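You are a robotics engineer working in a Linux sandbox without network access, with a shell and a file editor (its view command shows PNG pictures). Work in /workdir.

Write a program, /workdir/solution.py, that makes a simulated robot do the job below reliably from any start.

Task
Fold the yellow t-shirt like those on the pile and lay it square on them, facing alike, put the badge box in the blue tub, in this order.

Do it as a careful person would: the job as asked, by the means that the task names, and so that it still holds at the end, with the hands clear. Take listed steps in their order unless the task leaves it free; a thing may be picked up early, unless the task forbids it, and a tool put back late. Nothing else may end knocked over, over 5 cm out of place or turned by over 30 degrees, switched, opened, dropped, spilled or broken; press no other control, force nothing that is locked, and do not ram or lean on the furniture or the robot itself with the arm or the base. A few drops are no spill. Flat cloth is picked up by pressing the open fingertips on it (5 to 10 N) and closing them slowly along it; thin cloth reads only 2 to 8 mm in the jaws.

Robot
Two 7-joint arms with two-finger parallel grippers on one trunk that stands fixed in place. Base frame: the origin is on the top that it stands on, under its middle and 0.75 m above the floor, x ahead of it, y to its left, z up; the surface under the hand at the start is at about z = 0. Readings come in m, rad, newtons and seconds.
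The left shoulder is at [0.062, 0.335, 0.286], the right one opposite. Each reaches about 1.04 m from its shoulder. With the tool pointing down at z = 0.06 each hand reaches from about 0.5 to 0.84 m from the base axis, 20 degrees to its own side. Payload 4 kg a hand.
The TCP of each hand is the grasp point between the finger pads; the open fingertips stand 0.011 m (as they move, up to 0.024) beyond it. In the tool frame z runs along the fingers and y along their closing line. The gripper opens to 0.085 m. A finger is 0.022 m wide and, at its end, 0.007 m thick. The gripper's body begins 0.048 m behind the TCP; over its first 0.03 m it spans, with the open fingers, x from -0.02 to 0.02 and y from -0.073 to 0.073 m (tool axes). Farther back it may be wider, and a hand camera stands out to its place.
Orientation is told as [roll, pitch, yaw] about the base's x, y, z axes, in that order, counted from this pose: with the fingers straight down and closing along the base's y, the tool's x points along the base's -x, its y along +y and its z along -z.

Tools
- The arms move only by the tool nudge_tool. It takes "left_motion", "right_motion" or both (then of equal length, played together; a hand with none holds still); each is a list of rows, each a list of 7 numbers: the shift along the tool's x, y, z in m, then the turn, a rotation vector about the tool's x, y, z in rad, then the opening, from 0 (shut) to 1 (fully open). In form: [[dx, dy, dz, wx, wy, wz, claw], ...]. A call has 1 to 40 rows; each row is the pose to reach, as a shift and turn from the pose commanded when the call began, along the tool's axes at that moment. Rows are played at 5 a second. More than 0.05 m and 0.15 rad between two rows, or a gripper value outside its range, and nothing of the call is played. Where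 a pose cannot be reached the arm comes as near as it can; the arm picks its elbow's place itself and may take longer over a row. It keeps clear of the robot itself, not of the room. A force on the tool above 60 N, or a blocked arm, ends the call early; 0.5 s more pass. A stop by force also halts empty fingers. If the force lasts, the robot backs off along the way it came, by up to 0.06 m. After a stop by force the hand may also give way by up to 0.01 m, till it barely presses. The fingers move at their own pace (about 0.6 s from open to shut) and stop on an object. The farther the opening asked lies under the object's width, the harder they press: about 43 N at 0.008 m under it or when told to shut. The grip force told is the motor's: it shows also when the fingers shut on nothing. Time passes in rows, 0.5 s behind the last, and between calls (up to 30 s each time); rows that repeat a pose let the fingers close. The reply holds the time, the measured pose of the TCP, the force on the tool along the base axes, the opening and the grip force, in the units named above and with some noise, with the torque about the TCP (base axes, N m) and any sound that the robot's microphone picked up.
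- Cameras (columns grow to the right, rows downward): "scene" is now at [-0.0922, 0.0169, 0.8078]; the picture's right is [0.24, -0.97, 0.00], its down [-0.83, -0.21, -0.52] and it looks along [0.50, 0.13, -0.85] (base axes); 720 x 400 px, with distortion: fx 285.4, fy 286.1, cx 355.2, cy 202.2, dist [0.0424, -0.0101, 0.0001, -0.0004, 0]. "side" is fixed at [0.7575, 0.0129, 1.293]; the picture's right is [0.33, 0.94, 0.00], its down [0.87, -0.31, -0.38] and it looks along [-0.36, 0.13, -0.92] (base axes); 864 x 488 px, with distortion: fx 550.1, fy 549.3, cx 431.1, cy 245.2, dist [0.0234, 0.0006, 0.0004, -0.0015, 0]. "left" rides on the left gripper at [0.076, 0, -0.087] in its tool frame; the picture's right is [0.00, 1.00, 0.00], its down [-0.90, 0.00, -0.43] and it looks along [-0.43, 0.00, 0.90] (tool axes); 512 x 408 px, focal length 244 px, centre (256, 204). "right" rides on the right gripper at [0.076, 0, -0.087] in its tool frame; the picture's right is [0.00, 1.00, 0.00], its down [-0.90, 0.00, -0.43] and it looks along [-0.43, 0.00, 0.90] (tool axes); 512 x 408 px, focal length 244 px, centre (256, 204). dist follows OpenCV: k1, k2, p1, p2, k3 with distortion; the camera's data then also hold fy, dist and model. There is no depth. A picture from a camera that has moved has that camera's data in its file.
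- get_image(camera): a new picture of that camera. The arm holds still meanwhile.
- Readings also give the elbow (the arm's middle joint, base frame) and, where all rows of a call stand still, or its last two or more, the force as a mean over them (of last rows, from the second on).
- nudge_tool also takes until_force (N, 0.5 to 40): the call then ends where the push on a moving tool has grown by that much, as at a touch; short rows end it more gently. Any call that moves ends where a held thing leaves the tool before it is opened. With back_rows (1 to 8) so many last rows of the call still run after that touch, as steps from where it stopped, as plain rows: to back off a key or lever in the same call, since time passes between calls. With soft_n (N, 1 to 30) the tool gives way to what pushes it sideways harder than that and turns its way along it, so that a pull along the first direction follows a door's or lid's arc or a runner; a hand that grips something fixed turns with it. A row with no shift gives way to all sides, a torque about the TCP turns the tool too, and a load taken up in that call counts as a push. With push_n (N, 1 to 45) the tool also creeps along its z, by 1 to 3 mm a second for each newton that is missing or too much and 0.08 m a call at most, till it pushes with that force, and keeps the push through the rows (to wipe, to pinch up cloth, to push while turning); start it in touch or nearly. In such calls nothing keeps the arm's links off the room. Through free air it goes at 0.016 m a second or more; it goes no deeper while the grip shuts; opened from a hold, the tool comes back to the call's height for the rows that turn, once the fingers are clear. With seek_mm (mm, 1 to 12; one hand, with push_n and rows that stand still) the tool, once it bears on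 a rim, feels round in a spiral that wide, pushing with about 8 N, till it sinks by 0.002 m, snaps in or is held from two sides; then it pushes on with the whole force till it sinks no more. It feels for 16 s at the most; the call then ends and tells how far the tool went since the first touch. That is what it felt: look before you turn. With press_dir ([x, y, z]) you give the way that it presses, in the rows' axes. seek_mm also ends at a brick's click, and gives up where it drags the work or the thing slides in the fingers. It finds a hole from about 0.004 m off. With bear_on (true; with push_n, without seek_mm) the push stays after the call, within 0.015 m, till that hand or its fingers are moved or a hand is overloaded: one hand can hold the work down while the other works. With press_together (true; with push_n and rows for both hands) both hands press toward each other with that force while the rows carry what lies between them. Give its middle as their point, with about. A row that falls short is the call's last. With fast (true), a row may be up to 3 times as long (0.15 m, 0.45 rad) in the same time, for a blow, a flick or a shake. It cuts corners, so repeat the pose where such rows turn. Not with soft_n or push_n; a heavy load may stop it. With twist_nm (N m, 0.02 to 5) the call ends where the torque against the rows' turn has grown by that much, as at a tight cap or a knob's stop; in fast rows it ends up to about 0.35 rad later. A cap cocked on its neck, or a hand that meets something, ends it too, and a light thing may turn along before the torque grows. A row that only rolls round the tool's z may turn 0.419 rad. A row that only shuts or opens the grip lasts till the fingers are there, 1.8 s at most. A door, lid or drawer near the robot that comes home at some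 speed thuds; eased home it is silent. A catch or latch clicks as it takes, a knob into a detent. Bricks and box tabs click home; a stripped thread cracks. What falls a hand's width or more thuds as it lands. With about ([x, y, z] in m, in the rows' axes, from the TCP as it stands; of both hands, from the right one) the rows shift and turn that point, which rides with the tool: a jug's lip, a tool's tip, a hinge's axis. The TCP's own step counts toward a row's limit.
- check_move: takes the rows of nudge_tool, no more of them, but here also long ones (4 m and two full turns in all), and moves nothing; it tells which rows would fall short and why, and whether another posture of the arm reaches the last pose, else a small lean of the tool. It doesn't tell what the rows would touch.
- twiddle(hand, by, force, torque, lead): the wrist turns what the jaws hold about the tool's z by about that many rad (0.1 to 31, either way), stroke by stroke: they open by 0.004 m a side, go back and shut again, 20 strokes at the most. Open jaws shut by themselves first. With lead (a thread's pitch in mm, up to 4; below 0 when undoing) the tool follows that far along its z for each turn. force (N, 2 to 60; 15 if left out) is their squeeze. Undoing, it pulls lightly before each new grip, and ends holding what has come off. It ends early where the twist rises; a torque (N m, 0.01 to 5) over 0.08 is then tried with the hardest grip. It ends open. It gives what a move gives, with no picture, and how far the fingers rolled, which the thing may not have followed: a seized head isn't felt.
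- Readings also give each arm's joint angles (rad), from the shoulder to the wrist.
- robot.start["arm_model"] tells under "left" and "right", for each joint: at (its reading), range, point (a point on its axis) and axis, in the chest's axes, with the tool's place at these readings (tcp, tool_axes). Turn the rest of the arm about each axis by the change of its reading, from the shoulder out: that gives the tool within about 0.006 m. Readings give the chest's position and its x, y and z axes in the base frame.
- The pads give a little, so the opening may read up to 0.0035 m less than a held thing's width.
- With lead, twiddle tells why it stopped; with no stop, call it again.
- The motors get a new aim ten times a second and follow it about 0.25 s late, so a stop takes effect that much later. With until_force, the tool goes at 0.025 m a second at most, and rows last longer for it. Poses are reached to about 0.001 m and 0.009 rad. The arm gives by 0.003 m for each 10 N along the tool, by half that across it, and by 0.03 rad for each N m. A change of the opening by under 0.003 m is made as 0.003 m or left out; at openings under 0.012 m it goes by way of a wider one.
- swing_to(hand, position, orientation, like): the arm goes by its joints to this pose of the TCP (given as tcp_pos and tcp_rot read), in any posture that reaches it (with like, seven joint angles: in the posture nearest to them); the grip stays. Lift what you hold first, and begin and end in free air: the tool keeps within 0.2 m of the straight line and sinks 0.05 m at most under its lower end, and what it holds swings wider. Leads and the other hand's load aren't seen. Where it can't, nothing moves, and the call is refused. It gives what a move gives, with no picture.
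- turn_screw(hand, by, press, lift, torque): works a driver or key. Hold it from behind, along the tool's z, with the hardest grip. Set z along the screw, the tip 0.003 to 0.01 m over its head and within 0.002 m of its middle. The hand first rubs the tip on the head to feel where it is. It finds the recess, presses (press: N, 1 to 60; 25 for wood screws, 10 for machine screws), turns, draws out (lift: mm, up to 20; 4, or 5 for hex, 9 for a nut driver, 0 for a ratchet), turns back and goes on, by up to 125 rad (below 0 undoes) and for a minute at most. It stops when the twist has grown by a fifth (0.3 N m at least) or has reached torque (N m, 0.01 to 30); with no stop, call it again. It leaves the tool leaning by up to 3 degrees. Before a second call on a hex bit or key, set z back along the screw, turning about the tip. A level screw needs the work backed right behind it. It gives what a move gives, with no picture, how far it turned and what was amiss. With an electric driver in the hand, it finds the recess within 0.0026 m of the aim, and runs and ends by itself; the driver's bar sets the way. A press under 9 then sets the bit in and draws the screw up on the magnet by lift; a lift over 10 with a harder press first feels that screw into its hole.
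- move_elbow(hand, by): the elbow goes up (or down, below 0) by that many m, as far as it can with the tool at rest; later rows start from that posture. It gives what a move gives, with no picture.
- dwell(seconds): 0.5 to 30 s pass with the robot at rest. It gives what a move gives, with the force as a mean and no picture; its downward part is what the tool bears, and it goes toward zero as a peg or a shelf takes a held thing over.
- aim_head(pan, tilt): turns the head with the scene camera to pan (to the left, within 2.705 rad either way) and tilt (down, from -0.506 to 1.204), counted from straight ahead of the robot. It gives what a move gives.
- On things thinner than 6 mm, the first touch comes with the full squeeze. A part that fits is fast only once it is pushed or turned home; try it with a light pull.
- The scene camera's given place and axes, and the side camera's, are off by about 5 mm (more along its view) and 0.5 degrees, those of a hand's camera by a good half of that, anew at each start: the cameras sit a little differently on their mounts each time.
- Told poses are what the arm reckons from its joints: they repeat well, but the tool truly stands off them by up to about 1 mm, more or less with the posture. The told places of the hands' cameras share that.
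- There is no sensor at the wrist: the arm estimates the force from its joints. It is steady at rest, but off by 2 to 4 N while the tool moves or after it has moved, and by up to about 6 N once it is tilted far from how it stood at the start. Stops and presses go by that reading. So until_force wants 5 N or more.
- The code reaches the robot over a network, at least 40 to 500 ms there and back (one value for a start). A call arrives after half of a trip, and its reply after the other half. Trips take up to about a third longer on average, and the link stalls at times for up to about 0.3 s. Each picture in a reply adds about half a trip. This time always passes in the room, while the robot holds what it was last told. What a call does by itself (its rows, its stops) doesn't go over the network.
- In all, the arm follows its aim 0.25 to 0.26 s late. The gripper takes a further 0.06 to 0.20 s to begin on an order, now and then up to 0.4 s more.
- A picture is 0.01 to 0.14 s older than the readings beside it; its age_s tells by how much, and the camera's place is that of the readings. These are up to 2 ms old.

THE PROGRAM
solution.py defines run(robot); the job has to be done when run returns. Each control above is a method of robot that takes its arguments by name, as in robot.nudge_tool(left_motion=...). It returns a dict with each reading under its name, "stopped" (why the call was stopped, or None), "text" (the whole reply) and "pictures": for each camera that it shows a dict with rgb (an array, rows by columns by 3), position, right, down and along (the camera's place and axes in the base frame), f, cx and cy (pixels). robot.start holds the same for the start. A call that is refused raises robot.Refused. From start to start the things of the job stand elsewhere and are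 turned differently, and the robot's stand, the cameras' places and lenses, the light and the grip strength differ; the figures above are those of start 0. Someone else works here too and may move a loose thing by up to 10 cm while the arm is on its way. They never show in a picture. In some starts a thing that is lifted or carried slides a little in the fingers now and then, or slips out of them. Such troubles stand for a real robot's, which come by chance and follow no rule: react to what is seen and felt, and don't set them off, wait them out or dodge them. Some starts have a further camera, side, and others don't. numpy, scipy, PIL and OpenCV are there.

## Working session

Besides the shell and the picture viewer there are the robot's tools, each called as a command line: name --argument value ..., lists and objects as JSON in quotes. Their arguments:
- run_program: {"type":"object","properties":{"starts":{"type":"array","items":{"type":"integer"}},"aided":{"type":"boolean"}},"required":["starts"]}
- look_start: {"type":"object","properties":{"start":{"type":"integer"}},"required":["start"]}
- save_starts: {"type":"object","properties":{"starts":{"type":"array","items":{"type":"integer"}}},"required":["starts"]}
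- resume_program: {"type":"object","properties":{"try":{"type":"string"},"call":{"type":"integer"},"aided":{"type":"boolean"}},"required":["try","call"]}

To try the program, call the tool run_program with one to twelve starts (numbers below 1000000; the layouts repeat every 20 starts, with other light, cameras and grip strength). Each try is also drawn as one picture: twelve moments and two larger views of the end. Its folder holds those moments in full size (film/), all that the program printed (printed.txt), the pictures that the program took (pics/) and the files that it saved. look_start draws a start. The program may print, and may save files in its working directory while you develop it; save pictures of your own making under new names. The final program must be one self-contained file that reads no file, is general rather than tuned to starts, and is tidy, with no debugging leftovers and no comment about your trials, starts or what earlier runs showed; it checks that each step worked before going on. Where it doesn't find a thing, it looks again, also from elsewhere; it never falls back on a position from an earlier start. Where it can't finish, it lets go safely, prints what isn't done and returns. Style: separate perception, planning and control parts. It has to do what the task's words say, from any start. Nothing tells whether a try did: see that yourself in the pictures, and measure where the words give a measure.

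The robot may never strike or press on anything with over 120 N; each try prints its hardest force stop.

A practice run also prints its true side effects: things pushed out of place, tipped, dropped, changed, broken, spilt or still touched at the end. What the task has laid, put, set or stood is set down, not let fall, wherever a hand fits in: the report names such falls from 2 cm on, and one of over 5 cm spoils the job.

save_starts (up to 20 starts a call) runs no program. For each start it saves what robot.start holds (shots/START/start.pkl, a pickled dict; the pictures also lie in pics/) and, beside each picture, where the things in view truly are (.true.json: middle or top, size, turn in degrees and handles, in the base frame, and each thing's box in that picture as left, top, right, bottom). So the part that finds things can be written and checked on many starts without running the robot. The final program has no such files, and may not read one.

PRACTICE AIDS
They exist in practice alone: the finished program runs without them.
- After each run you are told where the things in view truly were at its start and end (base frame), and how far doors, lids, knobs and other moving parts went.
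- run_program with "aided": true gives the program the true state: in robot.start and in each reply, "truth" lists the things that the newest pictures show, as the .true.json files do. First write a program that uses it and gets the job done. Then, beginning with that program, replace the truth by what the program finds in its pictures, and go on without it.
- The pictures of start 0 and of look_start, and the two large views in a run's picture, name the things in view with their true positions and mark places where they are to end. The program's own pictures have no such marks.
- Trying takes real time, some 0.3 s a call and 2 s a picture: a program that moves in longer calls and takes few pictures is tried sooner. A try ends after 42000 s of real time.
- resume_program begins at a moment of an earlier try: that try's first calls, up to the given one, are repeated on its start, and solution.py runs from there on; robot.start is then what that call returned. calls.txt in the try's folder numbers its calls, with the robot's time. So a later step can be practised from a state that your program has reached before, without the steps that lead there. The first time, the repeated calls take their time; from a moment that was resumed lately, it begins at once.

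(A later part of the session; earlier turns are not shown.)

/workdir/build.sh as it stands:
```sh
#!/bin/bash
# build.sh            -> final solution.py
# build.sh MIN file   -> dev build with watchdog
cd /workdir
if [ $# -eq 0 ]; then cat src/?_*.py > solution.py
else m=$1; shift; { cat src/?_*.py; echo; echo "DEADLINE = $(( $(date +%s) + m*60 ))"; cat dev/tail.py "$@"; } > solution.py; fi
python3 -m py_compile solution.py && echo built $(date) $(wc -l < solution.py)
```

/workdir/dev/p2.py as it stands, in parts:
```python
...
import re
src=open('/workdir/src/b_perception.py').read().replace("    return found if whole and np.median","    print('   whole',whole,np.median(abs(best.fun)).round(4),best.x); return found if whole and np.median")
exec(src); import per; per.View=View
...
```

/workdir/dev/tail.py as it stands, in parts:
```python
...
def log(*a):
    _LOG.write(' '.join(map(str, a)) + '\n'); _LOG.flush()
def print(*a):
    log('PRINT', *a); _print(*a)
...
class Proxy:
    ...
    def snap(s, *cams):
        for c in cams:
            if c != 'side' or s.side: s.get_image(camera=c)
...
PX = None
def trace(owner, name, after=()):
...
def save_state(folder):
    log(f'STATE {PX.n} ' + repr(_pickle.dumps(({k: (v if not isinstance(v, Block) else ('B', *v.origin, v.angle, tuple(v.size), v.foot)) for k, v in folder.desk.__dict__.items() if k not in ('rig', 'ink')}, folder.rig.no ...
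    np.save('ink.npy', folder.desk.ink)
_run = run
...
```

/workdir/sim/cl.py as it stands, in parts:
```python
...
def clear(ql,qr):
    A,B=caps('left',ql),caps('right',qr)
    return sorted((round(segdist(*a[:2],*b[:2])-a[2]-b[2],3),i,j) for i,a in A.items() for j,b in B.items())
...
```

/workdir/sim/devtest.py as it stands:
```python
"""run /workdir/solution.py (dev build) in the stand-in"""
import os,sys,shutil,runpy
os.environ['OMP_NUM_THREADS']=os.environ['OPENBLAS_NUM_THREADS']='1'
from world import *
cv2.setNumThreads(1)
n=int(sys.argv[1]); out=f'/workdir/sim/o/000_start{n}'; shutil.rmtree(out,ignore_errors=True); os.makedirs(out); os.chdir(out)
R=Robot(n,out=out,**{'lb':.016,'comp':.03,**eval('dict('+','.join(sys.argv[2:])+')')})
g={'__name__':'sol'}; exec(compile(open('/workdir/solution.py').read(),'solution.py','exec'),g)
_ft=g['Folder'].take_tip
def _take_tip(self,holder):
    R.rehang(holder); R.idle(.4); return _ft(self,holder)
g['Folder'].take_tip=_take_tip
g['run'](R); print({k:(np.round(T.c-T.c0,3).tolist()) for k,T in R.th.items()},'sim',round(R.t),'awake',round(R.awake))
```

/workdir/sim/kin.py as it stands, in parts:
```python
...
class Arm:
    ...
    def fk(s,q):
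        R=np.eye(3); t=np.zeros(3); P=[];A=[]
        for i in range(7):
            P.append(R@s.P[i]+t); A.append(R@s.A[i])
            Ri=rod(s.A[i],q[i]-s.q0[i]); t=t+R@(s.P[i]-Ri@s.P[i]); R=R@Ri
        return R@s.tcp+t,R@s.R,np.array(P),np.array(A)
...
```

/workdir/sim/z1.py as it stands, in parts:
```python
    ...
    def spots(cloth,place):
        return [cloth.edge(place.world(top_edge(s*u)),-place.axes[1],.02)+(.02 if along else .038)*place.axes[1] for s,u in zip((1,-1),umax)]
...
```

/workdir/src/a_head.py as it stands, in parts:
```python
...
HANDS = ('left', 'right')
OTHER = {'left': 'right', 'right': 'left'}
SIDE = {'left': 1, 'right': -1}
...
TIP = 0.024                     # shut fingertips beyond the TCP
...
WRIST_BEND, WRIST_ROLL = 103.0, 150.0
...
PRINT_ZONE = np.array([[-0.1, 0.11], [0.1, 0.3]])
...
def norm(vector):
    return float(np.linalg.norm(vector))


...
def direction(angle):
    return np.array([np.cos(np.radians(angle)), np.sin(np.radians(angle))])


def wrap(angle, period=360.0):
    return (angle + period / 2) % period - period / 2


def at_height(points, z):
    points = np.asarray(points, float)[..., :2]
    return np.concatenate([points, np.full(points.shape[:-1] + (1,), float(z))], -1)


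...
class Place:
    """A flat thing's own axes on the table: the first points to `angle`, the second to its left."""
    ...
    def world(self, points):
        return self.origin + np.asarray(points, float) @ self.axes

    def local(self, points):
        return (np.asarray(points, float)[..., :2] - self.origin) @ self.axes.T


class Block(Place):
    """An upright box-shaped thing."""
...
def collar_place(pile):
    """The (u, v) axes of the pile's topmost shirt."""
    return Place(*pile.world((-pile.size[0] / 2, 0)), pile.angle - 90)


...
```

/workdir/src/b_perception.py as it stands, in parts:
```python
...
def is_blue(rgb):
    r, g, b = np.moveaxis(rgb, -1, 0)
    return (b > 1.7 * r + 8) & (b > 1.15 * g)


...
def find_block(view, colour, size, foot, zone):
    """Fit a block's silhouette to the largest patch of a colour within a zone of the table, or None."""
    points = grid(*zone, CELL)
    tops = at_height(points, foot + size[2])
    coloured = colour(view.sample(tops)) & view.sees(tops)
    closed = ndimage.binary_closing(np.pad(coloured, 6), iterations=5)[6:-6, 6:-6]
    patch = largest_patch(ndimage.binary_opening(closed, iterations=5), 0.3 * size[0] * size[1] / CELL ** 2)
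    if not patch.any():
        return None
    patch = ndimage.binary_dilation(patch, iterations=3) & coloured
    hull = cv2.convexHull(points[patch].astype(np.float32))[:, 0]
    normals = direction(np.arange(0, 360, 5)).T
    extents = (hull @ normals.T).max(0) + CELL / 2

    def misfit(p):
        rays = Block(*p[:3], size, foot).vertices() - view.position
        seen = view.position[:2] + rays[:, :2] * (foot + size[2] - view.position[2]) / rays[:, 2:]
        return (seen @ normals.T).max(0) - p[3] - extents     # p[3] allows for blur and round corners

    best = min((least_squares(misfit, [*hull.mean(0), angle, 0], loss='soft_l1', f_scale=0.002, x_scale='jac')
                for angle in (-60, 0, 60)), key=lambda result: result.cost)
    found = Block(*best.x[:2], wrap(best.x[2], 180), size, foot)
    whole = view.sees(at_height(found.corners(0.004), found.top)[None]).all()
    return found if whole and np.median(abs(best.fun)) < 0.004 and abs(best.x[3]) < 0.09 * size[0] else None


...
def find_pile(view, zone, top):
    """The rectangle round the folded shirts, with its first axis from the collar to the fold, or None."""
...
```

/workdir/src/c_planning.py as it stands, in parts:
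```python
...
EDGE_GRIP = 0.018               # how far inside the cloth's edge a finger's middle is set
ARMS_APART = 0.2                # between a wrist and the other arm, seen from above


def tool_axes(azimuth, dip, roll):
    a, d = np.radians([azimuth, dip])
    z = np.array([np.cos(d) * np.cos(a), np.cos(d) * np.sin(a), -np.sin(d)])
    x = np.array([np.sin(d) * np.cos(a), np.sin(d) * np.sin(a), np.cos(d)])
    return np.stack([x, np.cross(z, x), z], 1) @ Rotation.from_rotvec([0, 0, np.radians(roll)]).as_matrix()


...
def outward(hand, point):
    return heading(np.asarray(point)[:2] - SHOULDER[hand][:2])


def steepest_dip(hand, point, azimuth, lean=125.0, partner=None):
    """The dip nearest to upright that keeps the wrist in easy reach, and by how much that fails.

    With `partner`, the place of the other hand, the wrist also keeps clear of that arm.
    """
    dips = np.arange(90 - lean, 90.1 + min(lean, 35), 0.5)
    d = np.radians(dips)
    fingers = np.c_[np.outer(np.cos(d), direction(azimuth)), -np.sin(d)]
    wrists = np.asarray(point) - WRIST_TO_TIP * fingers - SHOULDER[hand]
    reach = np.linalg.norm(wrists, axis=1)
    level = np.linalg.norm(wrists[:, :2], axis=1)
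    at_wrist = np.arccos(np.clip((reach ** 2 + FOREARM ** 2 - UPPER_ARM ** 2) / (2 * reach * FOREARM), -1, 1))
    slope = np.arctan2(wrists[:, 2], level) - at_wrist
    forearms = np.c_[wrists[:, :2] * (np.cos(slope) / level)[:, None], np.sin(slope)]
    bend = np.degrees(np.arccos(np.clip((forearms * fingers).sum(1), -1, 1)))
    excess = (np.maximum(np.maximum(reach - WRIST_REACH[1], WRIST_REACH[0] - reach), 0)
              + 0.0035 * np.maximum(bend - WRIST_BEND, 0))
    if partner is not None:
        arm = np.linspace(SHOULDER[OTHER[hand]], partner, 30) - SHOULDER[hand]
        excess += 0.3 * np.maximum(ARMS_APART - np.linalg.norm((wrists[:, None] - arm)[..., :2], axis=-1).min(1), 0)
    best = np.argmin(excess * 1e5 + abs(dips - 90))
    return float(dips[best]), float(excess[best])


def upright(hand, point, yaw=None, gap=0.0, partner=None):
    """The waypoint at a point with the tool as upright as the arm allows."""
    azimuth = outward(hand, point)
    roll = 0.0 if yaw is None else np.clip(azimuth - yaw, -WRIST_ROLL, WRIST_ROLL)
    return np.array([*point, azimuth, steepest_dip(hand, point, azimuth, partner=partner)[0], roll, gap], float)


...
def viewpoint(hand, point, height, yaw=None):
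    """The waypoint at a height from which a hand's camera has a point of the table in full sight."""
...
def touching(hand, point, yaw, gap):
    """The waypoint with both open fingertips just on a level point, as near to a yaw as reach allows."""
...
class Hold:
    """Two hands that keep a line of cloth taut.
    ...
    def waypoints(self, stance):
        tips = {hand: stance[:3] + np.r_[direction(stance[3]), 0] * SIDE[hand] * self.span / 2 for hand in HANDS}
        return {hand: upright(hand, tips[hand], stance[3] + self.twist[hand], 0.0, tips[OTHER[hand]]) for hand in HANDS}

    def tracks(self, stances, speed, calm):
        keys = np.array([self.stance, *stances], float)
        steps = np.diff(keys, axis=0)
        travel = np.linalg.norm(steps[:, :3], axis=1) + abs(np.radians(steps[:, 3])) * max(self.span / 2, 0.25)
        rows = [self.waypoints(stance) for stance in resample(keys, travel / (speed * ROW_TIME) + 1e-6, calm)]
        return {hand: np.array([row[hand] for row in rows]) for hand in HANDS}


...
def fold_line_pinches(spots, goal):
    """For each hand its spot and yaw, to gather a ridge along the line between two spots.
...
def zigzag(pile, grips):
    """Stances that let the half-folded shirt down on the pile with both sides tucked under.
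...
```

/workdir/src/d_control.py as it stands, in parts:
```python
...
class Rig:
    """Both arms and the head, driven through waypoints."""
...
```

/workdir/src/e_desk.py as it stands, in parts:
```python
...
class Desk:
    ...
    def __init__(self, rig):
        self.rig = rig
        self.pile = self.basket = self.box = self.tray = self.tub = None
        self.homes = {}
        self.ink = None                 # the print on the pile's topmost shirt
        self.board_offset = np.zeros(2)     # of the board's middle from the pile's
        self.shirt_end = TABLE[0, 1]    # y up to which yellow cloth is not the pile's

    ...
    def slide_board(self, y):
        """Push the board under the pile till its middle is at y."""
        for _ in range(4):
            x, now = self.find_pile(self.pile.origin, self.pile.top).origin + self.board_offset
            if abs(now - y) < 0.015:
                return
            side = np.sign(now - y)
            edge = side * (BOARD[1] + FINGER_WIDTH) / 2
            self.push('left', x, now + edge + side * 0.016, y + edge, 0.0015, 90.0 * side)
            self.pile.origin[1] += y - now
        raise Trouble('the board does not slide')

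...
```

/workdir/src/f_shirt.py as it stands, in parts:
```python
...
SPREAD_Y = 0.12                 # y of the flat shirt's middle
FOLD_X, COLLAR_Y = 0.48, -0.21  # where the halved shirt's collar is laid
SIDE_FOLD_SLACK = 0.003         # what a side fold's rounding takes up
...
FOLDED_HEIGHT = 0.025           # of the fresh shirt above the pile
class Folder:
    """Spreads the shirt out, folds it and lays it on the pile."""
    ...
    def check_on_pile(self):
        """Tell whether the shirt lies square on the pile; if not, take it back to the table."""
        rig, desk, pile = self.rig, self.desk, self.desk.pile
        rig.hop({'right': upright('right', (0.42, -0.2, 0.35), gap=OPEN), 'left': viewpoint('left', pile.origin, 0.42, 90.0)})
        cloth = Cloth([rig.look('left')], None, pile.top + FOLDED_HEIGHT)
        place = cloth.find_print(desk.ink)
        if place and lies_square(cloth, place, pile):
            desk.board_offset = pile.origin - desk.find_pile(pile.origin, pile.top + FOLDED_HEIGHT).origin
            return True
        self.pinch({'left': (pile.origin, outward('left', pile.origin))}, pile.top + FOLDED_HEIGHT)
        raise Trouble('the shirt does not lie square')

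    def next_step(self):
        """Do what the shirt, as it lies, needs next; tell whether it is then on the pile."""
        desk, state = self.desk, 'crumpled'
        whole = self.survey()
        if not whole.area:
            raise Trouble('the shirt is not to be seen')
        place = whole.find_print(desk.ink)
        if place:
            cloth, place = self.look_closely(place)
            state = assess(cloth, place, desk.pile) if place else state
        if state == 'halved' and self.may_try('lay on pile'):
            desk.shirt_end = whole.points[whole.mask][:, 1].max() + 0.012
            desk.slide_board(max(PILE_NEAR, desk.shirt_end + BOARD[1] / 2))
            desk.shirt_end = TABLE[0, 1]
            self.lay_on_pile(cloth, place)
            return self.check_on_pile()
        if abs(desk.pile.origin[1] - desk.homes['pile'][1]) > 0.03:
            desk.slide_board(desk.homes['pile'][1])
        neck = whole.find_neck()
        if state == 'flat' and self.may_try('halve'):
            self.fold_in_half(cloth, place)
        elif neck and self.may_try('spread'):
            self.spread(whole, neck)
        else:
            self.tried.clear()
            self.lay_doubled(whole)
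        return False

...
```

View /workdir/sim/v.png

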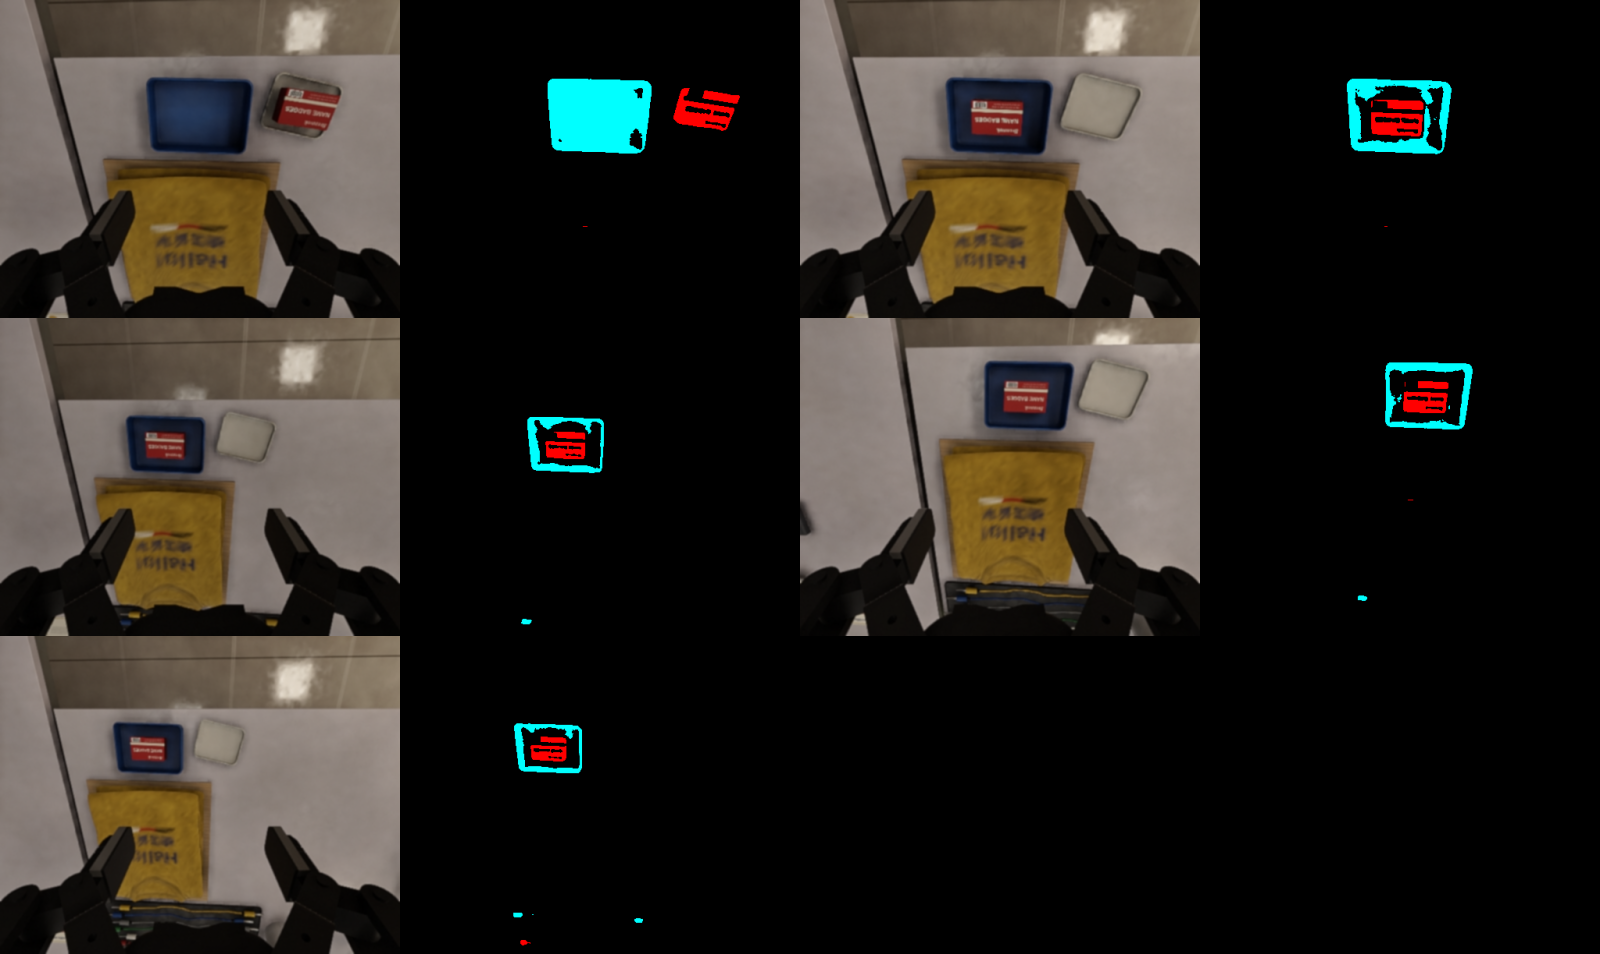

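```bash
cd /workdir; python - <<'E'
p='src/b_perception.py'; s=open(p).read()
s=s.replace("return (b > 1.7 * r + 8) & (b > 1.15 * g)","return (b > 1.6 * r + 5) & (b > 1.15 * g)")
s=s.replace("closed = ndimage.binary_closing(np.pad(coloured, 6), iterations=5)[6:-6, 6:-6]","closed = ndimage.binary_fill_holes(ndimage.binary_closing(np.pad(coloured, 6), iterations=5))[6:-6, 6:-6]")
open(p,'w').write(s)
p='src/c_planning.py'; s=open(p).read()
s=s.replace("ARMS_APART = 0.2                # between a wrist and the other arm, seen from above\n","ELBOWS_OUT = 40.0               # how far the tools lean apart when one hand is behind the other\n")
s=s.replace('''def steepest_dip(hand, point, azimuth, lean=125.0, partner=None):
    """The dip nearest to upright that keeps the wrist in easy reach, and by how much that fails.

    With `partner`, the place of the other hand, the wrist also keeps clear of that arm.
    """
''','''def steepest_dip(hand, point, azimuth, lean=125.0, wish=90.0):
    """The dip nearest to a wish that keeps the wrist in easy reach, and by how much that fails."""
''')
a=s.index("    if partner is not None:"); b=s.index("    best = np.argmin(excess")
s=s[:a]+s[b:]
s=s.replace("abs(dips - 90))","abs(dips - wish))")
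s=s.replace('''def upright(hand, point, yaw=None, gap=0.0, partner=None):
    """The waypoint at a point with the tool as upright as the arm allows."""
    azimuth = outward(hand, point)
    roll = 0.0 if yaw is None else np.clip(azimuth - yaw, -WRIST_ROLL, WRIST_ROLL)
    return np.array([*point, azimuth, steepest_dip(hand, point, azimuth, partner=partner)[0], roll, gap], float)
''','''def upright(hand, point, yaw=None, gap=0.0, aside=0.0):
    """The waypoint at a point with the tool as upright as the arm allows.

    With `aside`, up to 1, the tool leans toward the arm's own side, to leave room for the other arm.
    """
    azimuth = outward(hand, point)
    azimuth += aside * (-90 * SIDE[hand] - azimuth) / 2
    roll = 0.0 if yaw is None else np.clip(azimuth - yaw, -WRIST_ROLL, WRIST_ROLL)
    return np.array([*point, azimuth, steepest_dip(hand, point, azimuth, wish=90 - aside * ELBOWS_OUT)[0], roll, gap])
''')
s=s.replace('''        tips = {hand: stance[:3] + np.r_[direction(stance[3]), 0] * SIDE[hand] * self.span / 2 for hand in HANDS}
        return {hand: upright(hand, tips[hand], stance[3] + self.twist[hand], 0.0, tips[OTHER[hand]]) for hand in HANDS}
''','''        half = np.r_[direction(stance[3]), 0] * self.span / 2
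        aside = direction(stance[3])[0] ** 2 * np.clip((stance[2] - 0.06) / 0.25, 0, 1)
        return {hand: upright(hand, stance[:3] + SIDE[hand] * half, stance[3] + self.twist[hand], 0.0, aside)
                for hand in HANDS}
''')
open(p,'w').write(s)
p='src/e_desk.py'; s=open(p).read()
s=s.replace("        self.board_offset = np.zeros(2)     # of the board's middle from the pile's\n","")
s=s.replace('''            x, now = self.find_pile(self.pile.origin, self.pile.top).origin + self.board_offset
            if abs(now - y) < 0.015:''','''            x, now = self.find_pile(self.pile.origin, self.pile.top).origin
            if abs(now - y) < 0.035:''').replace("now + edge + side * 0.016, y + edge","now + edge + side * 0.025, y + edge")
open(p,'w').write(s)
p='src/f_shirt.py'; s=open(p).read()
s=s.replace("            desk.board_offset = pile.origin - desk.find_pile(pile.origin, pile.top + FOLDED_HEIGHT).origin\n","            desk.pile = Block(*pile.origin, pile.angle, pile.size + (0, 0, FOLDED_HEIGHT))\n")
s=s.replace("> 0.03:\n            desk.slide_board","> 0.05:\n            desk.slide_board")
open(p,'w').write(s)
E
cd sim; cat > cl2.py <<'E'
from cl import *
def ik(h,w,q,q3):
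    a=ARM[h]; R=tool_axes(*w[3:6]); p=w[:3]-TIP*R[:,2]; q=q.copy()
    for k in range(80):
        x,Q,P,A=a.fk(q); e=np.r_[p-x,.3*Rotation.from_matrix(R@Q.T).as_rotvec()]; J=np.vstack([np.cross(A,x-P).T,.3*A.T]); Ji=J.T@np.linalg.inv(J@J.T+1e-4*np.eye(6))
        g=np.zeros(7); g[2]=.5*(q3-q[2]); d=Ji@e+(np.eye(7)-Ji@J)@g; d*=min(1,.2/abs(d).max()); q=np.clip(q+d,a.rng[:,0]+.03,a.rng[:,1]-.03)
        if abs(d).max()<2e-3: break
    return q,np.linalg.norm(e)
def test(name,spots,stances,show=False):
    wp={h:touching(h,at_height(p,0),y,0.) for h,(p,y) in spots.items()}; hold=Hold(wp); x,y,_,line=hold.stance
    tr=hold.tracks(stances(x,y,line),.3,3); Q={}
    for h in HANDS:
        for s3 in(-.5,0,.5):
            q=np.array([-np.radians(wp[h][3])*SIDE[h],.8,0,1.5,0,.8,0]); L=[]
            for w in tr[h]: q,e=ik(h,w,q,s3); L.append(np.r_[q,e])
            Q[h,s3]=np.array(L)
    out=[]
    for a,b in((0,0),(-.5,-.5),(-.5,.5),(.5,-.5),(.5,.5)):
        c=[(*clear(l[:7],r[:7])[0],i) for i,(l,r) in enumerate(zip(Q['left',a],Q['right',b]))]; m=min(c); out.append(f'{m[0]:.3f} {m[1]}/{m[2]}@{m[3]}')
    print(name,len(tr['left']),out)
    for h in HANDS: print('   ',h,'dip',tr[h][:,4].min(),tr[h][:,4].max(),'roll',tr[h][:,5].min().round(),tr[h][:,5].max().round(),'q',Q[h,0].min(0).round(1)[:7],Q[h,0].max(0).round(2),'step',abs(np.diff(Q[h,0],axis=0)).max(0).round(2)[:7])
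L=.365
for CY in(-.21,-.18):
  for goal,xs in((180,.535),(0,.42)):
    test(f'halve {goal} {CY}',fold_line_pinches([np.array([xs,.12+s*.217]) for s in(1,-1)],goal),lambda x,y,line:[(x,y,.2,line),(x,y,L+.05,line),(FOLD_X,-.05,L+.05,goal),(FOLD_X,CY-.025,L+.05,goal),(FOLD_X,CY+.01,L-.015,goal),(FOLD_X,CY+L-.03,.025,goal)])
for py in(.33,.36,.40):
    pile=Block(.377,py,2,(.365,.288,.043)); grips=np.array([(.147,.1),(.147,.34)]); pl=Place(FOLD_X,py-.555,0); z=zigzag(pile,grips)
    test(f'zig {py}',fold_line_pinches(pl.world(grips),2),lambda x,y,line:[(x-.05,y,.2,line),(x-.12,y,z[0][2],line),*z])
E
python cl2.py
```

```text
halve 180 -0.21 31 ['0.166 fing/upper@20', '0.133 fing/upper@21', '0.129 fing/upper@21', '0.165 fing/upper@20', '0.167 fing/upper@20']
    left dip 50.0 90.5 roll -80.0 91.0 q [ 0.6  0.1 -0.   1.1 -1.1  0.3 -3. ] [ 2.56  0.94  2.6   2.35 -0.    2.01  0.87  0.63] step [1.49 0.29 2.05 0.56 0.61 0.34 3.9 ]
    right dip 50.0 90.0 roll 34.0 116.0 q [-0.6  0.6 -1.9  0.6  0.4  1.   3. ] [ 0.43  1.35 -0.69  1.52  1.2   1.84  3.02  0.76] step [0.21 0.09 0.22 0.29 0.12 0.17 0.  ]
halve 0 -0.21 31 ['0.049 upper/fore@30', '0.082 upper/fore@30', '0.083 upper/fore@30', '0.005 upper/fore@30', '0.008 upper/fore@30']
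    left dip 42.5 90.0 roll -89.0 -18.0 q [-0.   0.1 -0.   0.6 -0.5  0.4 -1.5] [ 0.54  1.11  0.01  2.14  0.    1.71 -0.31  0.  ] step [0.07 0.13 0.01 0.17 0.12 0.2  0.17]
    right dip 50.0 90.0 roll -57.0 68.0 q [-0.6 -0.5 -0.   1.2 -0.7  0.5 -1.1] [1.15 0.75 0.02 2.35 0.01 1.71 1.   0.  ] step [0.59 0.21 0.02 0.21 0.2  0.4  0.53]
halve 180 -0.18 30 ['0.200 fore/fore@29', '0.125 upper/cam@27', '0.120 upper/cam@27', '0.185 fing/upper@20', '0.187 fing/upper@20']
    left dip 50.0 94.0 roll -79.0 91.0 q [ 0.6 -1.9  0.4  1.1 -0.9  1.  -3. ] [ 3.02  0.94  2.36  2.35  1.49  2.01 -1.58  0.64] step [1.53 1.77 1.86 0.53 1.85 0.25 1.44]
    right dip 50.0 90.0 roll 36.0 116.0 q [-0.6  0.6 -1.9  0.6  0.4  1.   3. ] [ 0.45  1.35 -0.69  1.52  1.19  1.84  3.02  0.75] step [0.22 0.09 0.21 0.26 0.09 0.18 0.  ]
halve 0 -0.18 30 ['0.032 upper/fore@29', '0.065 upper/fore@29', '0.065 upper/fore@29', '-0.011 upper/fore@29', '-0.008 upper/fore@29']
    left dip 45.5 90.0 roll -89.0 -15.0 q [-0.   0.1 -0.   0.6 -0.5  0.4 -1.5] [ 0.51  1.08  0.01  2.14  0.    1.72 -0.27  0.  ] step [0.08 0.13 0.01 0.23 0.12 0.2  0.17]
    right dip 50.0 90.0 roll -57.0 68.0 q [-0.3 -0.5 -0.   1.2 -0.7  0.5 -1.2] [1.17 0.8  0.01 2.35 0.01 1.71 1.   0.  ] step [0.47 0.21 0.03 0.23 0.23 0.36 0.43]
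zig 0.33 36 ['0.054 upper/fore@34', '0.065 tool/cam@30', '0.065 tool/cam@30', '0.031 upper/fore@34', '0.014 upper/fore@35']
    left dip 50.0 90.0 roll -115.0 -16.0 q [-0.7  0.1 -0.   0.6 -0.8  0.6 -2. ] [0.43 0.95 0.01 1.92 0.   1.8  0.98 0.  ] step [0.2  0.13 0.01 0.17 0.19 0.19 0.3 ]
    right dip 50.0 90.0 roll -70.0 80.0 q [ 0.3  0.2 -0.   0.6 -0.2  0.8 -1.2] [1.25 0.94 0.01 1.28 0.01 1.79 1.22 0.  ] step [0.07 0.1  0.   0.15 0.04 0.17 0.22]
zig 0.36 36 ['0.043 upper/fore@34', '0.062 tool/cam@30', '0.062 tool/cam@30', '0.023 upper/fore@34', '0.006 upper/fore@35']
    left dip 50.0 90.0 roll -112.0 -12.0 q [-0.8  0.1 -0.   0.7 -0.8  0.6 -2. ] [0.38 0.93 0.01 1.91 0.   1.79 1.03 0.  ] step [0.2  0.13 0.01 0.17 0.19 0.19 0.3 ]
    right dip 50.0 90.0 roll -67.0 80.0 q [ 0.4  0.2 -0.   0.6 -0.2  0.9 -1.2] [1.26 0.97 0.01 1.2  0.01 1.79 1.17 0.  ] step [0.06 0.11 0.   0.16 0.04 0.17 0.21]
zig 0.4 36 ['0.031 upper/fore@34', '0.048 upper/fore@34', '0.048 upper/fore@34', '0.015 upper/fore@34', '-0.004 upper/fore@34']
    left dip 50.0 90.0 roll -108.0 -8.0 q [-0.8  0.1 -0.   0.7 -0.7  0.7 -1.9] [0.3  0.91 0.01 1.89 0.   1.8  1.07 0.  ] step [0.19 0.12 0.01 0.16 0.18 0.2  0.29]
    right dip 46.0 90.0 roll -64.0 80.0 q [ 0.4  0.3 -0.   0.6 -0.2  0.9 -1.2] [1.27 1.02 0.01 1.12 0.01 1.8  1.11 0.  ] step [0.06 0.1  0.01 0.17 0.04 0.18 0.21]
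```

```bash
cd /workdir; sed -i 's|np.clip((stance\[2\] - 0.06) / 0.25, 0, 1)|min(stance[2] / 0.14, 1)|' src/c_planning.py; cd sim; sed -i 's/0,1.5,0,.8,0\]); L=/0,1.5,0,.8,-np.radians(wp[h][5])*SG]); L=/; s/^L=.365/L=.365; SG=-1/' cl2.py; python cl2.py
```

```text
halve 180 -0.21 31 ['0.166 fing/upper@20', '0.165 fing/upper@20', '0.167 fing/upper@20', '0.165 fing/upper@20', '0.167 fing/upper@20']
    left dip 50.0 90.5 roll -80.0 91.0 q [-0.  -0.3 -0.   1.  -1.1  0.3 -1. ] [ 1.1   0.73  0.01  2.35 -0.    1.74  1.6   0.  ] step [0.16 0.14 0.01 0.2  0.41 0.18 0.48]
    right dip 50.0 90.0 roll 40.0 116.0 q [-0.6  0.6 -1.9  0.6  0.4  0.8  3. ] [ 0.41  1.35 -0.69  1.52  1.31  1.84  3.02  0.76] step [0.29 0.09 0.22 0.37 0.16 0.23 0.  ]
halve 0 -0.21 31 ['0.098 upper/fore@30', '0.135 upper/fore@30', '0.135 upper/fore@30', '0.047 upper/fore@30', '0.049 upper/fore@30']
    left dip 42.5 90.0 roll -89.0 -24.0 q [-0.   0.1 -0.   0.6 -0.9  0.4 -1.5] [0.54 1.01 0.01 2.14 0.   1.71 0.41 0.  ] step [0.07 0.13 0.02 0.24 0.41 0.2  0.35]
    right dip 50.0 90.0 roll -57.0 74.0 q [-0.6 -0.5 -0.   1.2 -1.4  0.1 -1.1] [1.15 0.7  0.02 2.35 0.01 1.71 1.   0.  ] step [0.52 0.18 0.03 0.22 1.11 0.36 1.21]
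halve 180 -0.18 30 ['0.186 fing/upper@20', '0.185 fing/upper@20', '0.187 fing/upper@20', '0.185 fing/upper@20', '0.187 fing/upper@20']
    left dip 50.0 94.0 roll -79.0 91.0 q [-0.  -0.3 -0.   1.  -1.   0.3 -0.9] [1.06 0.73 0.01 2.35 0.01 1.74 1.6  0.  ] step [0.16 0.15 0.01 0.19 0.38 0.18 0.47]
    right dip 50.0 90.0 roll 42.0 116.0 q [-0.6  0.6 -1.9  0.6  0.4  0.8  3. ] [ 0.44  1.36 -0.69  1.52  1.3   1.84  3.02  0.75] step [0.31 0.09 0.21 0.42 0.17 0.25 0.  ]
halve 0 -0.18 30 ['0.080 upper/fore@29', '0.116 upper/fore@29', '0.116 upper/fore@29', '0.031 upper/fore@29', '0.033 upper/fore@29']
    left dip 45.5 90.0 roll -89.0 -22.0 q [-0.   0.1 -0.   0.6 -0.9  0.4 -1.5] [0.51 0.99 0.01 2.14 0.   1.72 0.47 0.  ] step [0.08 0.13 0.02 0.23 0.45 0.2  0.4 ]
    right dip 50.0 90.0 roll -57.0 75.0 q [-0.3 -0.5 -0.1  1.2 -3.  -0.6 -0.3] [1.12 0.74 0.01 2.35 0.01 1.71 1.94 0.01] step [0.42 0.18 0.13 0.29 1.05 0.41 0.98]
zig 0.33 36 ['0.080 tool/cam@34', '0.080 tool/cam@34', '0.080 tool/cam@34', '0.066 upper/tool@28', '0.066 upper/tool@28']
    left dip 50.0 90.0 roll -115.0 -31.0 q [-0.7  0.1 -0.   0.6 -1.3  0.3 -2. ] [0.43 0.95 0.01 2.14 0.01 1.8  1.4  0.  ] step [0.31 0.1  0.01 0.17 0.57 0.3  0.7 ]
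    right dip 50.0 90.0 roll -70.0 80.0 q [ 0.3  0.2 -0.   0.6 -1.1  0.2 -1.1] [1.23 0.94 0.02 1.78 0.01 1.79 1.22 0.  ] step [0.07 0.1  0.03 0.25 0.8  0.17 0.79]
zig 0.36 36 ['0.077 tool/cam@34', '0.077 tool/cam@34', '0.077 tool/cam@34', '0.053 upper/tool@28', '0.053 upper/tool@28']
    left dip 50.0 90.0 roll -112.0 -28.0 q [-0.8  0.1 -0.   0.7 -1.2  0.3 -2. ] [0.38 0.93 0.01 2.13 0.01 1.79 1.43 0.  ] step [0.31 0.1  0.01 0.17 0.55 0.31 0.68]
    right dip 50.0 90.0 roll -67.0 80.0 q [ 0.4  0.2 -0.   0.6 -0.9  0.2 -1.2] [1.24 0.97 0.01 1.68 0.01 1.79 1.17 0.  ] step [0.06 0.11 0.03 0.28 0.59 0.19 0.58]
zig 0.4 36 ['0.070 upper/tool@28', '0.074 tool/cam@34', '0.074 tool/cam@34', '0.039 upper/tool@28', '0.039 upper/tool@28']
    left dip 50.0 90.0 roll -108.0 -24.0 q [-0.8  0.1 -0.   0.7 -1.2  0.3 -1.9] [0.3  0.91 0.01 2.13 0.01 1.8  1.47 0.  ] step [0.3  0.1  0.01 0.16 0.51 0.32 0.64]
    right dip 46.0 90.0 roll -64.0 80.0 q [ 0.4  0.3 -0.   0.6 -0.6  0.2 -1.2] [1.26 1.   0.01 1.54 0.01 1.8  1.11 0.  ] step [0.06 0.1  0.03 0.33 0.39 0.22 0.37]
```

```bash
cd /workdir; sed -i 's|min(stance\[2\] / 0.14, 1)|min(stance[2] / 0.3, 1)|' src/c_planning.py; cd sim; sed -i 's/-np.radians(wp\[h\]\[3\])\*SIDE/-np.radians(tr[h][0,3])*SIDE/; s/-np.radians(wp\[h\]\[5\])\*SG/-np.radians(tr[h][0,5])/' cl2.py; python cl2.py
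```

```text
halve 180 -0.21 31 ['0.122 fing/upper@20', '0.058 fing/upper@20', '-0.005 fing/upper@20', '0.140 fing/upper@20', '0.091 palm/upper@20']
    left dip 50.0 90.5 roll -80.0 91.0 q [ 0.6  0.1 -0.   1.1 -1.1  0.3 -3. ] [ 2.56  0.94  2.6   2.35 -0.01  2.01  0.87  0.63] step [1.49 0.29 2.05 0.56 0.61 0.34 3.9 ]
    right dip 50.0 90.0 roll 38.0 116.0 q [-0.1  0.5 -0.   0.6 -0.7  0.8 -2. ] [0.62 1.24 0.01 1.54 0.   1.8  0.31 0.  ] step [0.13 0.17 0.01 0.26 0.17 0.19 0.22]
halve 0 -0.21 31 ['0.073 upper/fore@30', '0.109 upper/fore@30', '0.109 upper/fore@30', '0.025 upper/fore@30', '0.028 upper/fore@30']
    left dip 42.5 90.0 roll -89.0 -21.0 q [-0.   0.1 -0.   0.6 -0.5  0.4 -1.5] [ 0.54  1.05  0.01  2.14  0.    1.71 -0.3   0.  ] step [0.07 0.13 0.01 0.17 0.1  0.2  0.17]
    right dip 50.0 90.0 roll -57.0 68.0 q [-0.6 -0.5 -0.   1.2 -0.7  0.4 -1.1] [1.15 0.72 0.02 2.35 0.   1.71 1.   0.  ] step [0.56 0.2  0.02 0.18 0.18 0.38 0.48]
halve 180 -0.18 30 ['0.166 fore/fore@29', '0.086 fing/upper@19', '0.026 fing/upper@19', '0.161 fing/upper@19', '0.113 palm/upper@19']
    left dip 50.0 94.0 roll -79.0 91.0 q [ 0.6 -1.9  0.4  1.1 -0.9  1.  -3. ] [ 3.02  0.94  2.36  2.4   1.49  2.01 -1.58  0.64] step [1.53 1.77 1.86 0.53 1.85 0.25 1.44]
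    right dip 50.0 90.0 roll 39.0 116.0 q [-0.   0.5 -0.   0.6 -0.7  0.8 -2. ] [0.64 1.23 0.01 1.54 0.   1.8  0.25 0.  ] step [0.12 0.18 0.01 0.28 0.17 0.19 0.23]
halve 0 -0.18 30 ['0.056 upper/fore@29', '0.091 upper/fore@29', '0.091 upper/fore@29', '0.009 upper/fore@29', '0.012 upper/fore@29']
    left dip 45.5 90.0 roll -89.0 -18.0 q [-0.   0.1 -0.   0.6 -0.5  0.4 -1.5] [ 0.51  1.03  0.01  2.14  0.    1.72 -0.25  0.  ] step [0.08 0.13 0.01 0.23 0.1  0.2  0.17]
    right dip 50.0 90.0 roll -57.0 68.0 q [-0.3 -0.5 -0.   1.2 -0.7  0.4 -1.2] [1.18 0.77 0.01 2.34 0.   1.71 1.   0.  ] step [0.45 0.2  0.03 0.19 0.17 0.35 0.35]
zig 0.33 36 ['0.068 tool/cam@30', '0.068 tool/cam@30', '0.068 tool/cam@30', '0.067 cam/cam@34', '0.067 cam/cam@34']
    left dip 50.0 90.0 roll -115.0 -23.0 q [-1.3  0.3 -2.5  0.6  0.2  1.1  3. ] [ 0.17  1.42 -0.53  1.96  1.33  1.83  3.02  0.77] step [0.19 0.12 0.38 0.17 0.21 0.15 0.  ]
    right dip 50.0 90.0 roll -70.0 80.0 q [ 0.3  0.2 -0.   0.6 -0.2  0.8 -1.1] [1.24 0.94 0.01 1.47 0.   1.79 1.22 0.  ] step [0.07 0.1  0.   0.15 0.04 0.17 0.22]
zig 0.36 36 ['0.065 tool/cam@30', '0.065 tool/cam@30', '0.065 tool/cam@30', '0.063 cam/cam@34', '0.063 cam/cam@34']
    left dip 50.0 90.0 roll -112.0 -20.0 q [-1.3  0.3 -2.5  0.6  0.2  1.1  3. ] [ 0.08  1.42 -0.55  1.95  1.34  1.83  3.02  0.8 ] step [0.18 0.12 0.33 0.17 0.18 0.15 0.  ]
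    right dip 50.0 90.0 roll -67.0 80.0 q [ 0.4  0.2 -0.   0.6 -0.2  0.8 -1.2] [1.25 0.97 0.01 1.35 0.   1.79 1.18 0.  ] step [0.06 0.11 0.   0.18 0.03 0.17 0.21]
zig 0.4 36 ['0.060 cam/cam@34', '0.061 tool/cam@30', '0.061 tool/cam@30', '0.058 cam/cam@33', '0.058 cam/cam@33']
    left dip 50.0 90.0 roll -108.0 -15.0 q [-1.3  0.2 -2.5  0.7  0.2  1.1  3. ] [-0.03  1.42 -0.58  1.94  1.34  1.84  3.02  0.83] step [0.18 0.12 0.25 0.16 0.13 0.14 0.  ]
    right dip 46.0 90.0 roll -64.0 80.0 q [ 0.5  0.3 -0.   0.6 -0.2  0.9 -1.2] [1.26 1.   0.01 1.18 0.   1.8  1.12 0.  ] step [0.06 0.1  0.01 0.18 0.04 0.18 0.21]
```

```bash
cd /workdir/sim; sed -i 's/-np.radians(tr\[h\]\[0,5\])/np.radians(tr[h][0,5])*SIDE[h]/' cl2.py; python cl2.py | grep -A2 '180\|zig'
```

```text
halve 180 -0.21 31 ['0.122 fing/upper@20', '0.140 fing/upper@20', '0.091 palm/upper@20', '0.140 fing/upper@20', '0.091 palm/upper@20']
    left dip 50.0 90.5 roll -80.0 91.0 q [-0.  -0.3 -0.   1.  -0.4  0.3 -1. ] [1.1  0.73 0.01 2.35 0.   1.74 1.59 0.  ] step [0.16 0.14 0.01 0.2  0.12 0.18 0.28]
    right dip 50.0 90.0 roll 38.0 116.0 q [-0.1  0.5 -0.   0.6 -0.7  0.8 -2. ] [0.62 1.24 0.01 1.54 0.   1.8  0.31 0.  ] step [0.13 0.17 0.01 0.26 0.17 0.19 0.22]
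--
halve 180 -0.18 30 ['0.142 fing/upper@19', '0.161 fing/upper@19', '0.113 palm/upper@19', '0.161 fing/upper@19', '0.113 palm/upper@19']
    left dip 50.0 94.0 roll -79.0 91.0 q [-0.  -0.3 -0.   1.  -0.5  0.4 -0.9] [1.06 0.73 0.01 2.35 0.   1.74 1.59 0.  ] step [0.16 0.15 0.01 0.19 0.13 0.18 0.27]
    right dip 50.0 90.0 roll 39.0 116.0 q [-0.   0.5 -0.   0.6 -0.7  0.8 -2. ] [0.64 1.23 0.01 1.54 0.   1.8  0.25 0.  ] step [0.12 0.18 0.01 0.28 0.17 0.19 0.23]
--
zig 0.33 36 ['0.069 tool/cam@30', '0.069 tool/cam@30', '0.069 tool/cam@30', '0.059 upper/fore@34', '0.049 upper/fore@35']
    left dip 50.0 90.0 roll -115.0 -23.0 q [-0.7  0.1 -0.   0.6 -0.8  0.5 -2. ] [0.43 0.95 0.01 1.99 0.   1.8  1.03 0.  ] step [0.19 0.11 0.01 0.17 0.17 0.19 0.29]
    right dip 50.0 90.0 roll -70.0 80.0 q [ 0.3  0.2 -0.   0.6 -0.2  0.8 -1.1] [1.24 0.94 0.01 1.47 0.   1.79 1.22 0.  ] step [0.07 0.1  0.   0.15 0.04 0.17 0.22]
zig 0.36 36 ['0.065 tool/cam@30', '0.065 tool/cam@30', '0.065 tool/cam@30', '0.047 upper/fore@34', '0.037 upper/fore@35']
    left dip 50.0 90.0 roll -112.0 -20.0 q [-0.8  0.1 -0.   0.7 -0.8  0.5 -2. ] [0.38 0.93 0.01 1.98 0.   1.79 1.07 0.  ] step [0.19 0.11 0.01 0.17 0.17 0.19 0.28]
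    right dip 50.0 90.0 roll -67.0 80.0 q [ 0.4  0.2 -0.   0.6 -0.2  0.8 -1.2] [1.25 0.97 0.01 1.35 0.   1.79 1.18 0.  ] step [0.06 0.11 0.   0.18 0.03 0.17 0.21]
zig 0.4 36 ['0.058 upper/fore@34', '0.061 tool/cam@30', '0.061 tool/cam@30', '0.034 upper/fore@34', '0.022 upper/fore@35']
    left dip 50.0 90.0 roll -108.0 -15.0 q [-0.8  0.1 -0.   0.7 -0.7  0.5 -1.9] [0.3  0.91 0.01 1.96 0.   1.8  1.11 0.  ] step [0.18 0.1  0.01 0.16 0.16 0.2  0.28]
    right dip 46.0 90.0 roll -64.0 80.0 q [ 0.5  0.3 -0.   0.6 -0.2  0.9 -1.2] [1.26 1.   0.01 1.18 0.   1.8  1.12 0.  ] step [0.06 0.1  0.01 0.18 0.04 0.18 0.21]
```

```bash
cd /workdir; sed -i 's/FOLD_X, COLLAR_Y = 0.48, -0.21/FOLD_X, COLLAR_Y = 0.48, -0.19/' src/f_shirt.py; ls shots/*/pics/000_side.png | cut -d/ -f2 | tr '\n' ' '; cat > dev/b1.py <<'E'
for _n in ('pick_up', 'find_tip', 'take_tip', 'hand_over', 'take_corners', 'check_on_pile', 'look_closely'): trace(Folder, _n)
trace(Folder, 'pinch', ('left', 'right'))
for _n in ('lay_doubled', 'spread', 'fold_in_half', 'lay_on_pile'): trace(Folder, _n, ('side',))
for _n in ('survey', 'find_basket', 'find_pile', 'find_box', 'find_tray', 'find_tub', 'slide_basket', 'slide_board', 'slide_tray', 'put_box_in_tub'): trace(Desk, _n)
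for _n in ('assess', 'hanging_tip', 'shows_print', 'lies_square', 'fold_misfits', 'shoulder_spots', 'seam_spots'): trace(None, _n)
_carry = Rig.carry
def _c(self, hold, *st, **k):
    _carry(self, hold, *st, **k); log('   stance', hold.stance, round(hold.span, 3))
    if st[-1][2] > 0.2: PX.snap('side', *(['scene'] if st[-1][0] < .7 else []))
Rig.carry = _c
_pd = Folder.put_down
def _put_down(self):
    log('PUT DOWN'); PX.snap('scene', 'side'); _pd(self)
Folder.put_down = _put_down
_ns = Folder.next_step
def _nx(self):
    save_state(self); log(f'> [{PX.n}] t={PX.t} next_step'); return _ns(self)
Folder.next_step = _nx
_sq = lies_square
def lies_square(cloth, place, pile):
    t = collar_place(pile); m = PRINT_ZONE.mean(0); L = pile.local(cloth.points[cloth.mask])
    log('  SQUARE offset', t.local(place.world(m)) - m, 'angle', round(wrap(place.angle - t.angle), 1), 'low', L.min(0) + pile.size[:2] / 2, 'high', L.max(0) - pile.size[:2] / 2, _sq(cloth, place, pile))
    for w in (viewpoint('right', pile.origin + (0, -.1), .2, 90.), ):
        pass
    return True
def dev_run(robot): _run(robot)
E
./build.sh 20 dev/b1.py; cd sim;  (timeout 400 python devtest.py 0 > a.txt 2>&1 & timeout 400 python devtest.py 1 > b.txt 2>&1; wait); tail -n 5 a.txt; tail -n 5 b.txt;  grep -h 'TROUBLE\|Traceback\|Error\|SQUARE\|assess\|END' o/000_start[01]/log.txt | cut -c1-200
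```

```text
0 1 10 11 12 13 14 15 16 17 18 19 2 3 4 5 6 7 8 9 built Fri Jan 1 02:49:40 UTC 2027 1461
!! [25] t=41.2 hand touches basket 14
!! [338] t=523.0 hand touches basket 14
!! [350] t=539.8 hand touches box 0
The shirt is on the pile and the badge box is in the tub.
{'basket': [0.0, -0.005, 0.0], 'board': [0.0, -0.006, 0.0], 'pile': [0.0, -0.006, 0.0], 'box': [-0.015, 0.156, 0.0], 'tub': [0.0, 0.0, 0.0], 'tray': [0.0, 0.0, 0.0]} sim 555 awake 399
!! [25] t=41.2 hand touches basket 13
!! [117] t=207.2 hand touches basket 15
The shirt is on the pile and the badge box is in the tub.
{'basket': [0.0, -0.008, 0.0], 'board': [0.0, -0.007, 0.0], 'pile': [0.0, -0.007, 0.0], 'box': [-0.003, 0.197, 0.0], 'tub': [0.0, 0.0, 0.0], 'tray': [0.0, 0.0, 0.0]} sim 240 awake 112
< [108] t=158.9 assess crumpled
< [215] t=323.2 assess crumpled
< [280] t=411.3 assess crumpled
< [294] t=435.4 assess flat
< [308] t=457.3 assess halved
  SQUARE offset [-0.063  0.018] angle -113.6 low [0.016 0.005] high [0.033 0.025] False
END 555.0 Fri Jan  1 02:53:36 2027
< [59] t=95.3 assess crumpled
< [73] t=118.8 assess flat
< [87] t=140.8 assess halved
  SQUARE offset [-0.008  0.002] angle 2.1 low [ 0.016 -0.007] high [ 0.01  -0.003] True
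END 240.1 Fri Jan  1 02:51:08 2027
```

```bash
cd /workdir; ./build.sh 130 dev/b1.py
```

```text
built Fri Jan 1 02:54:00 UTC 2027 1461
```

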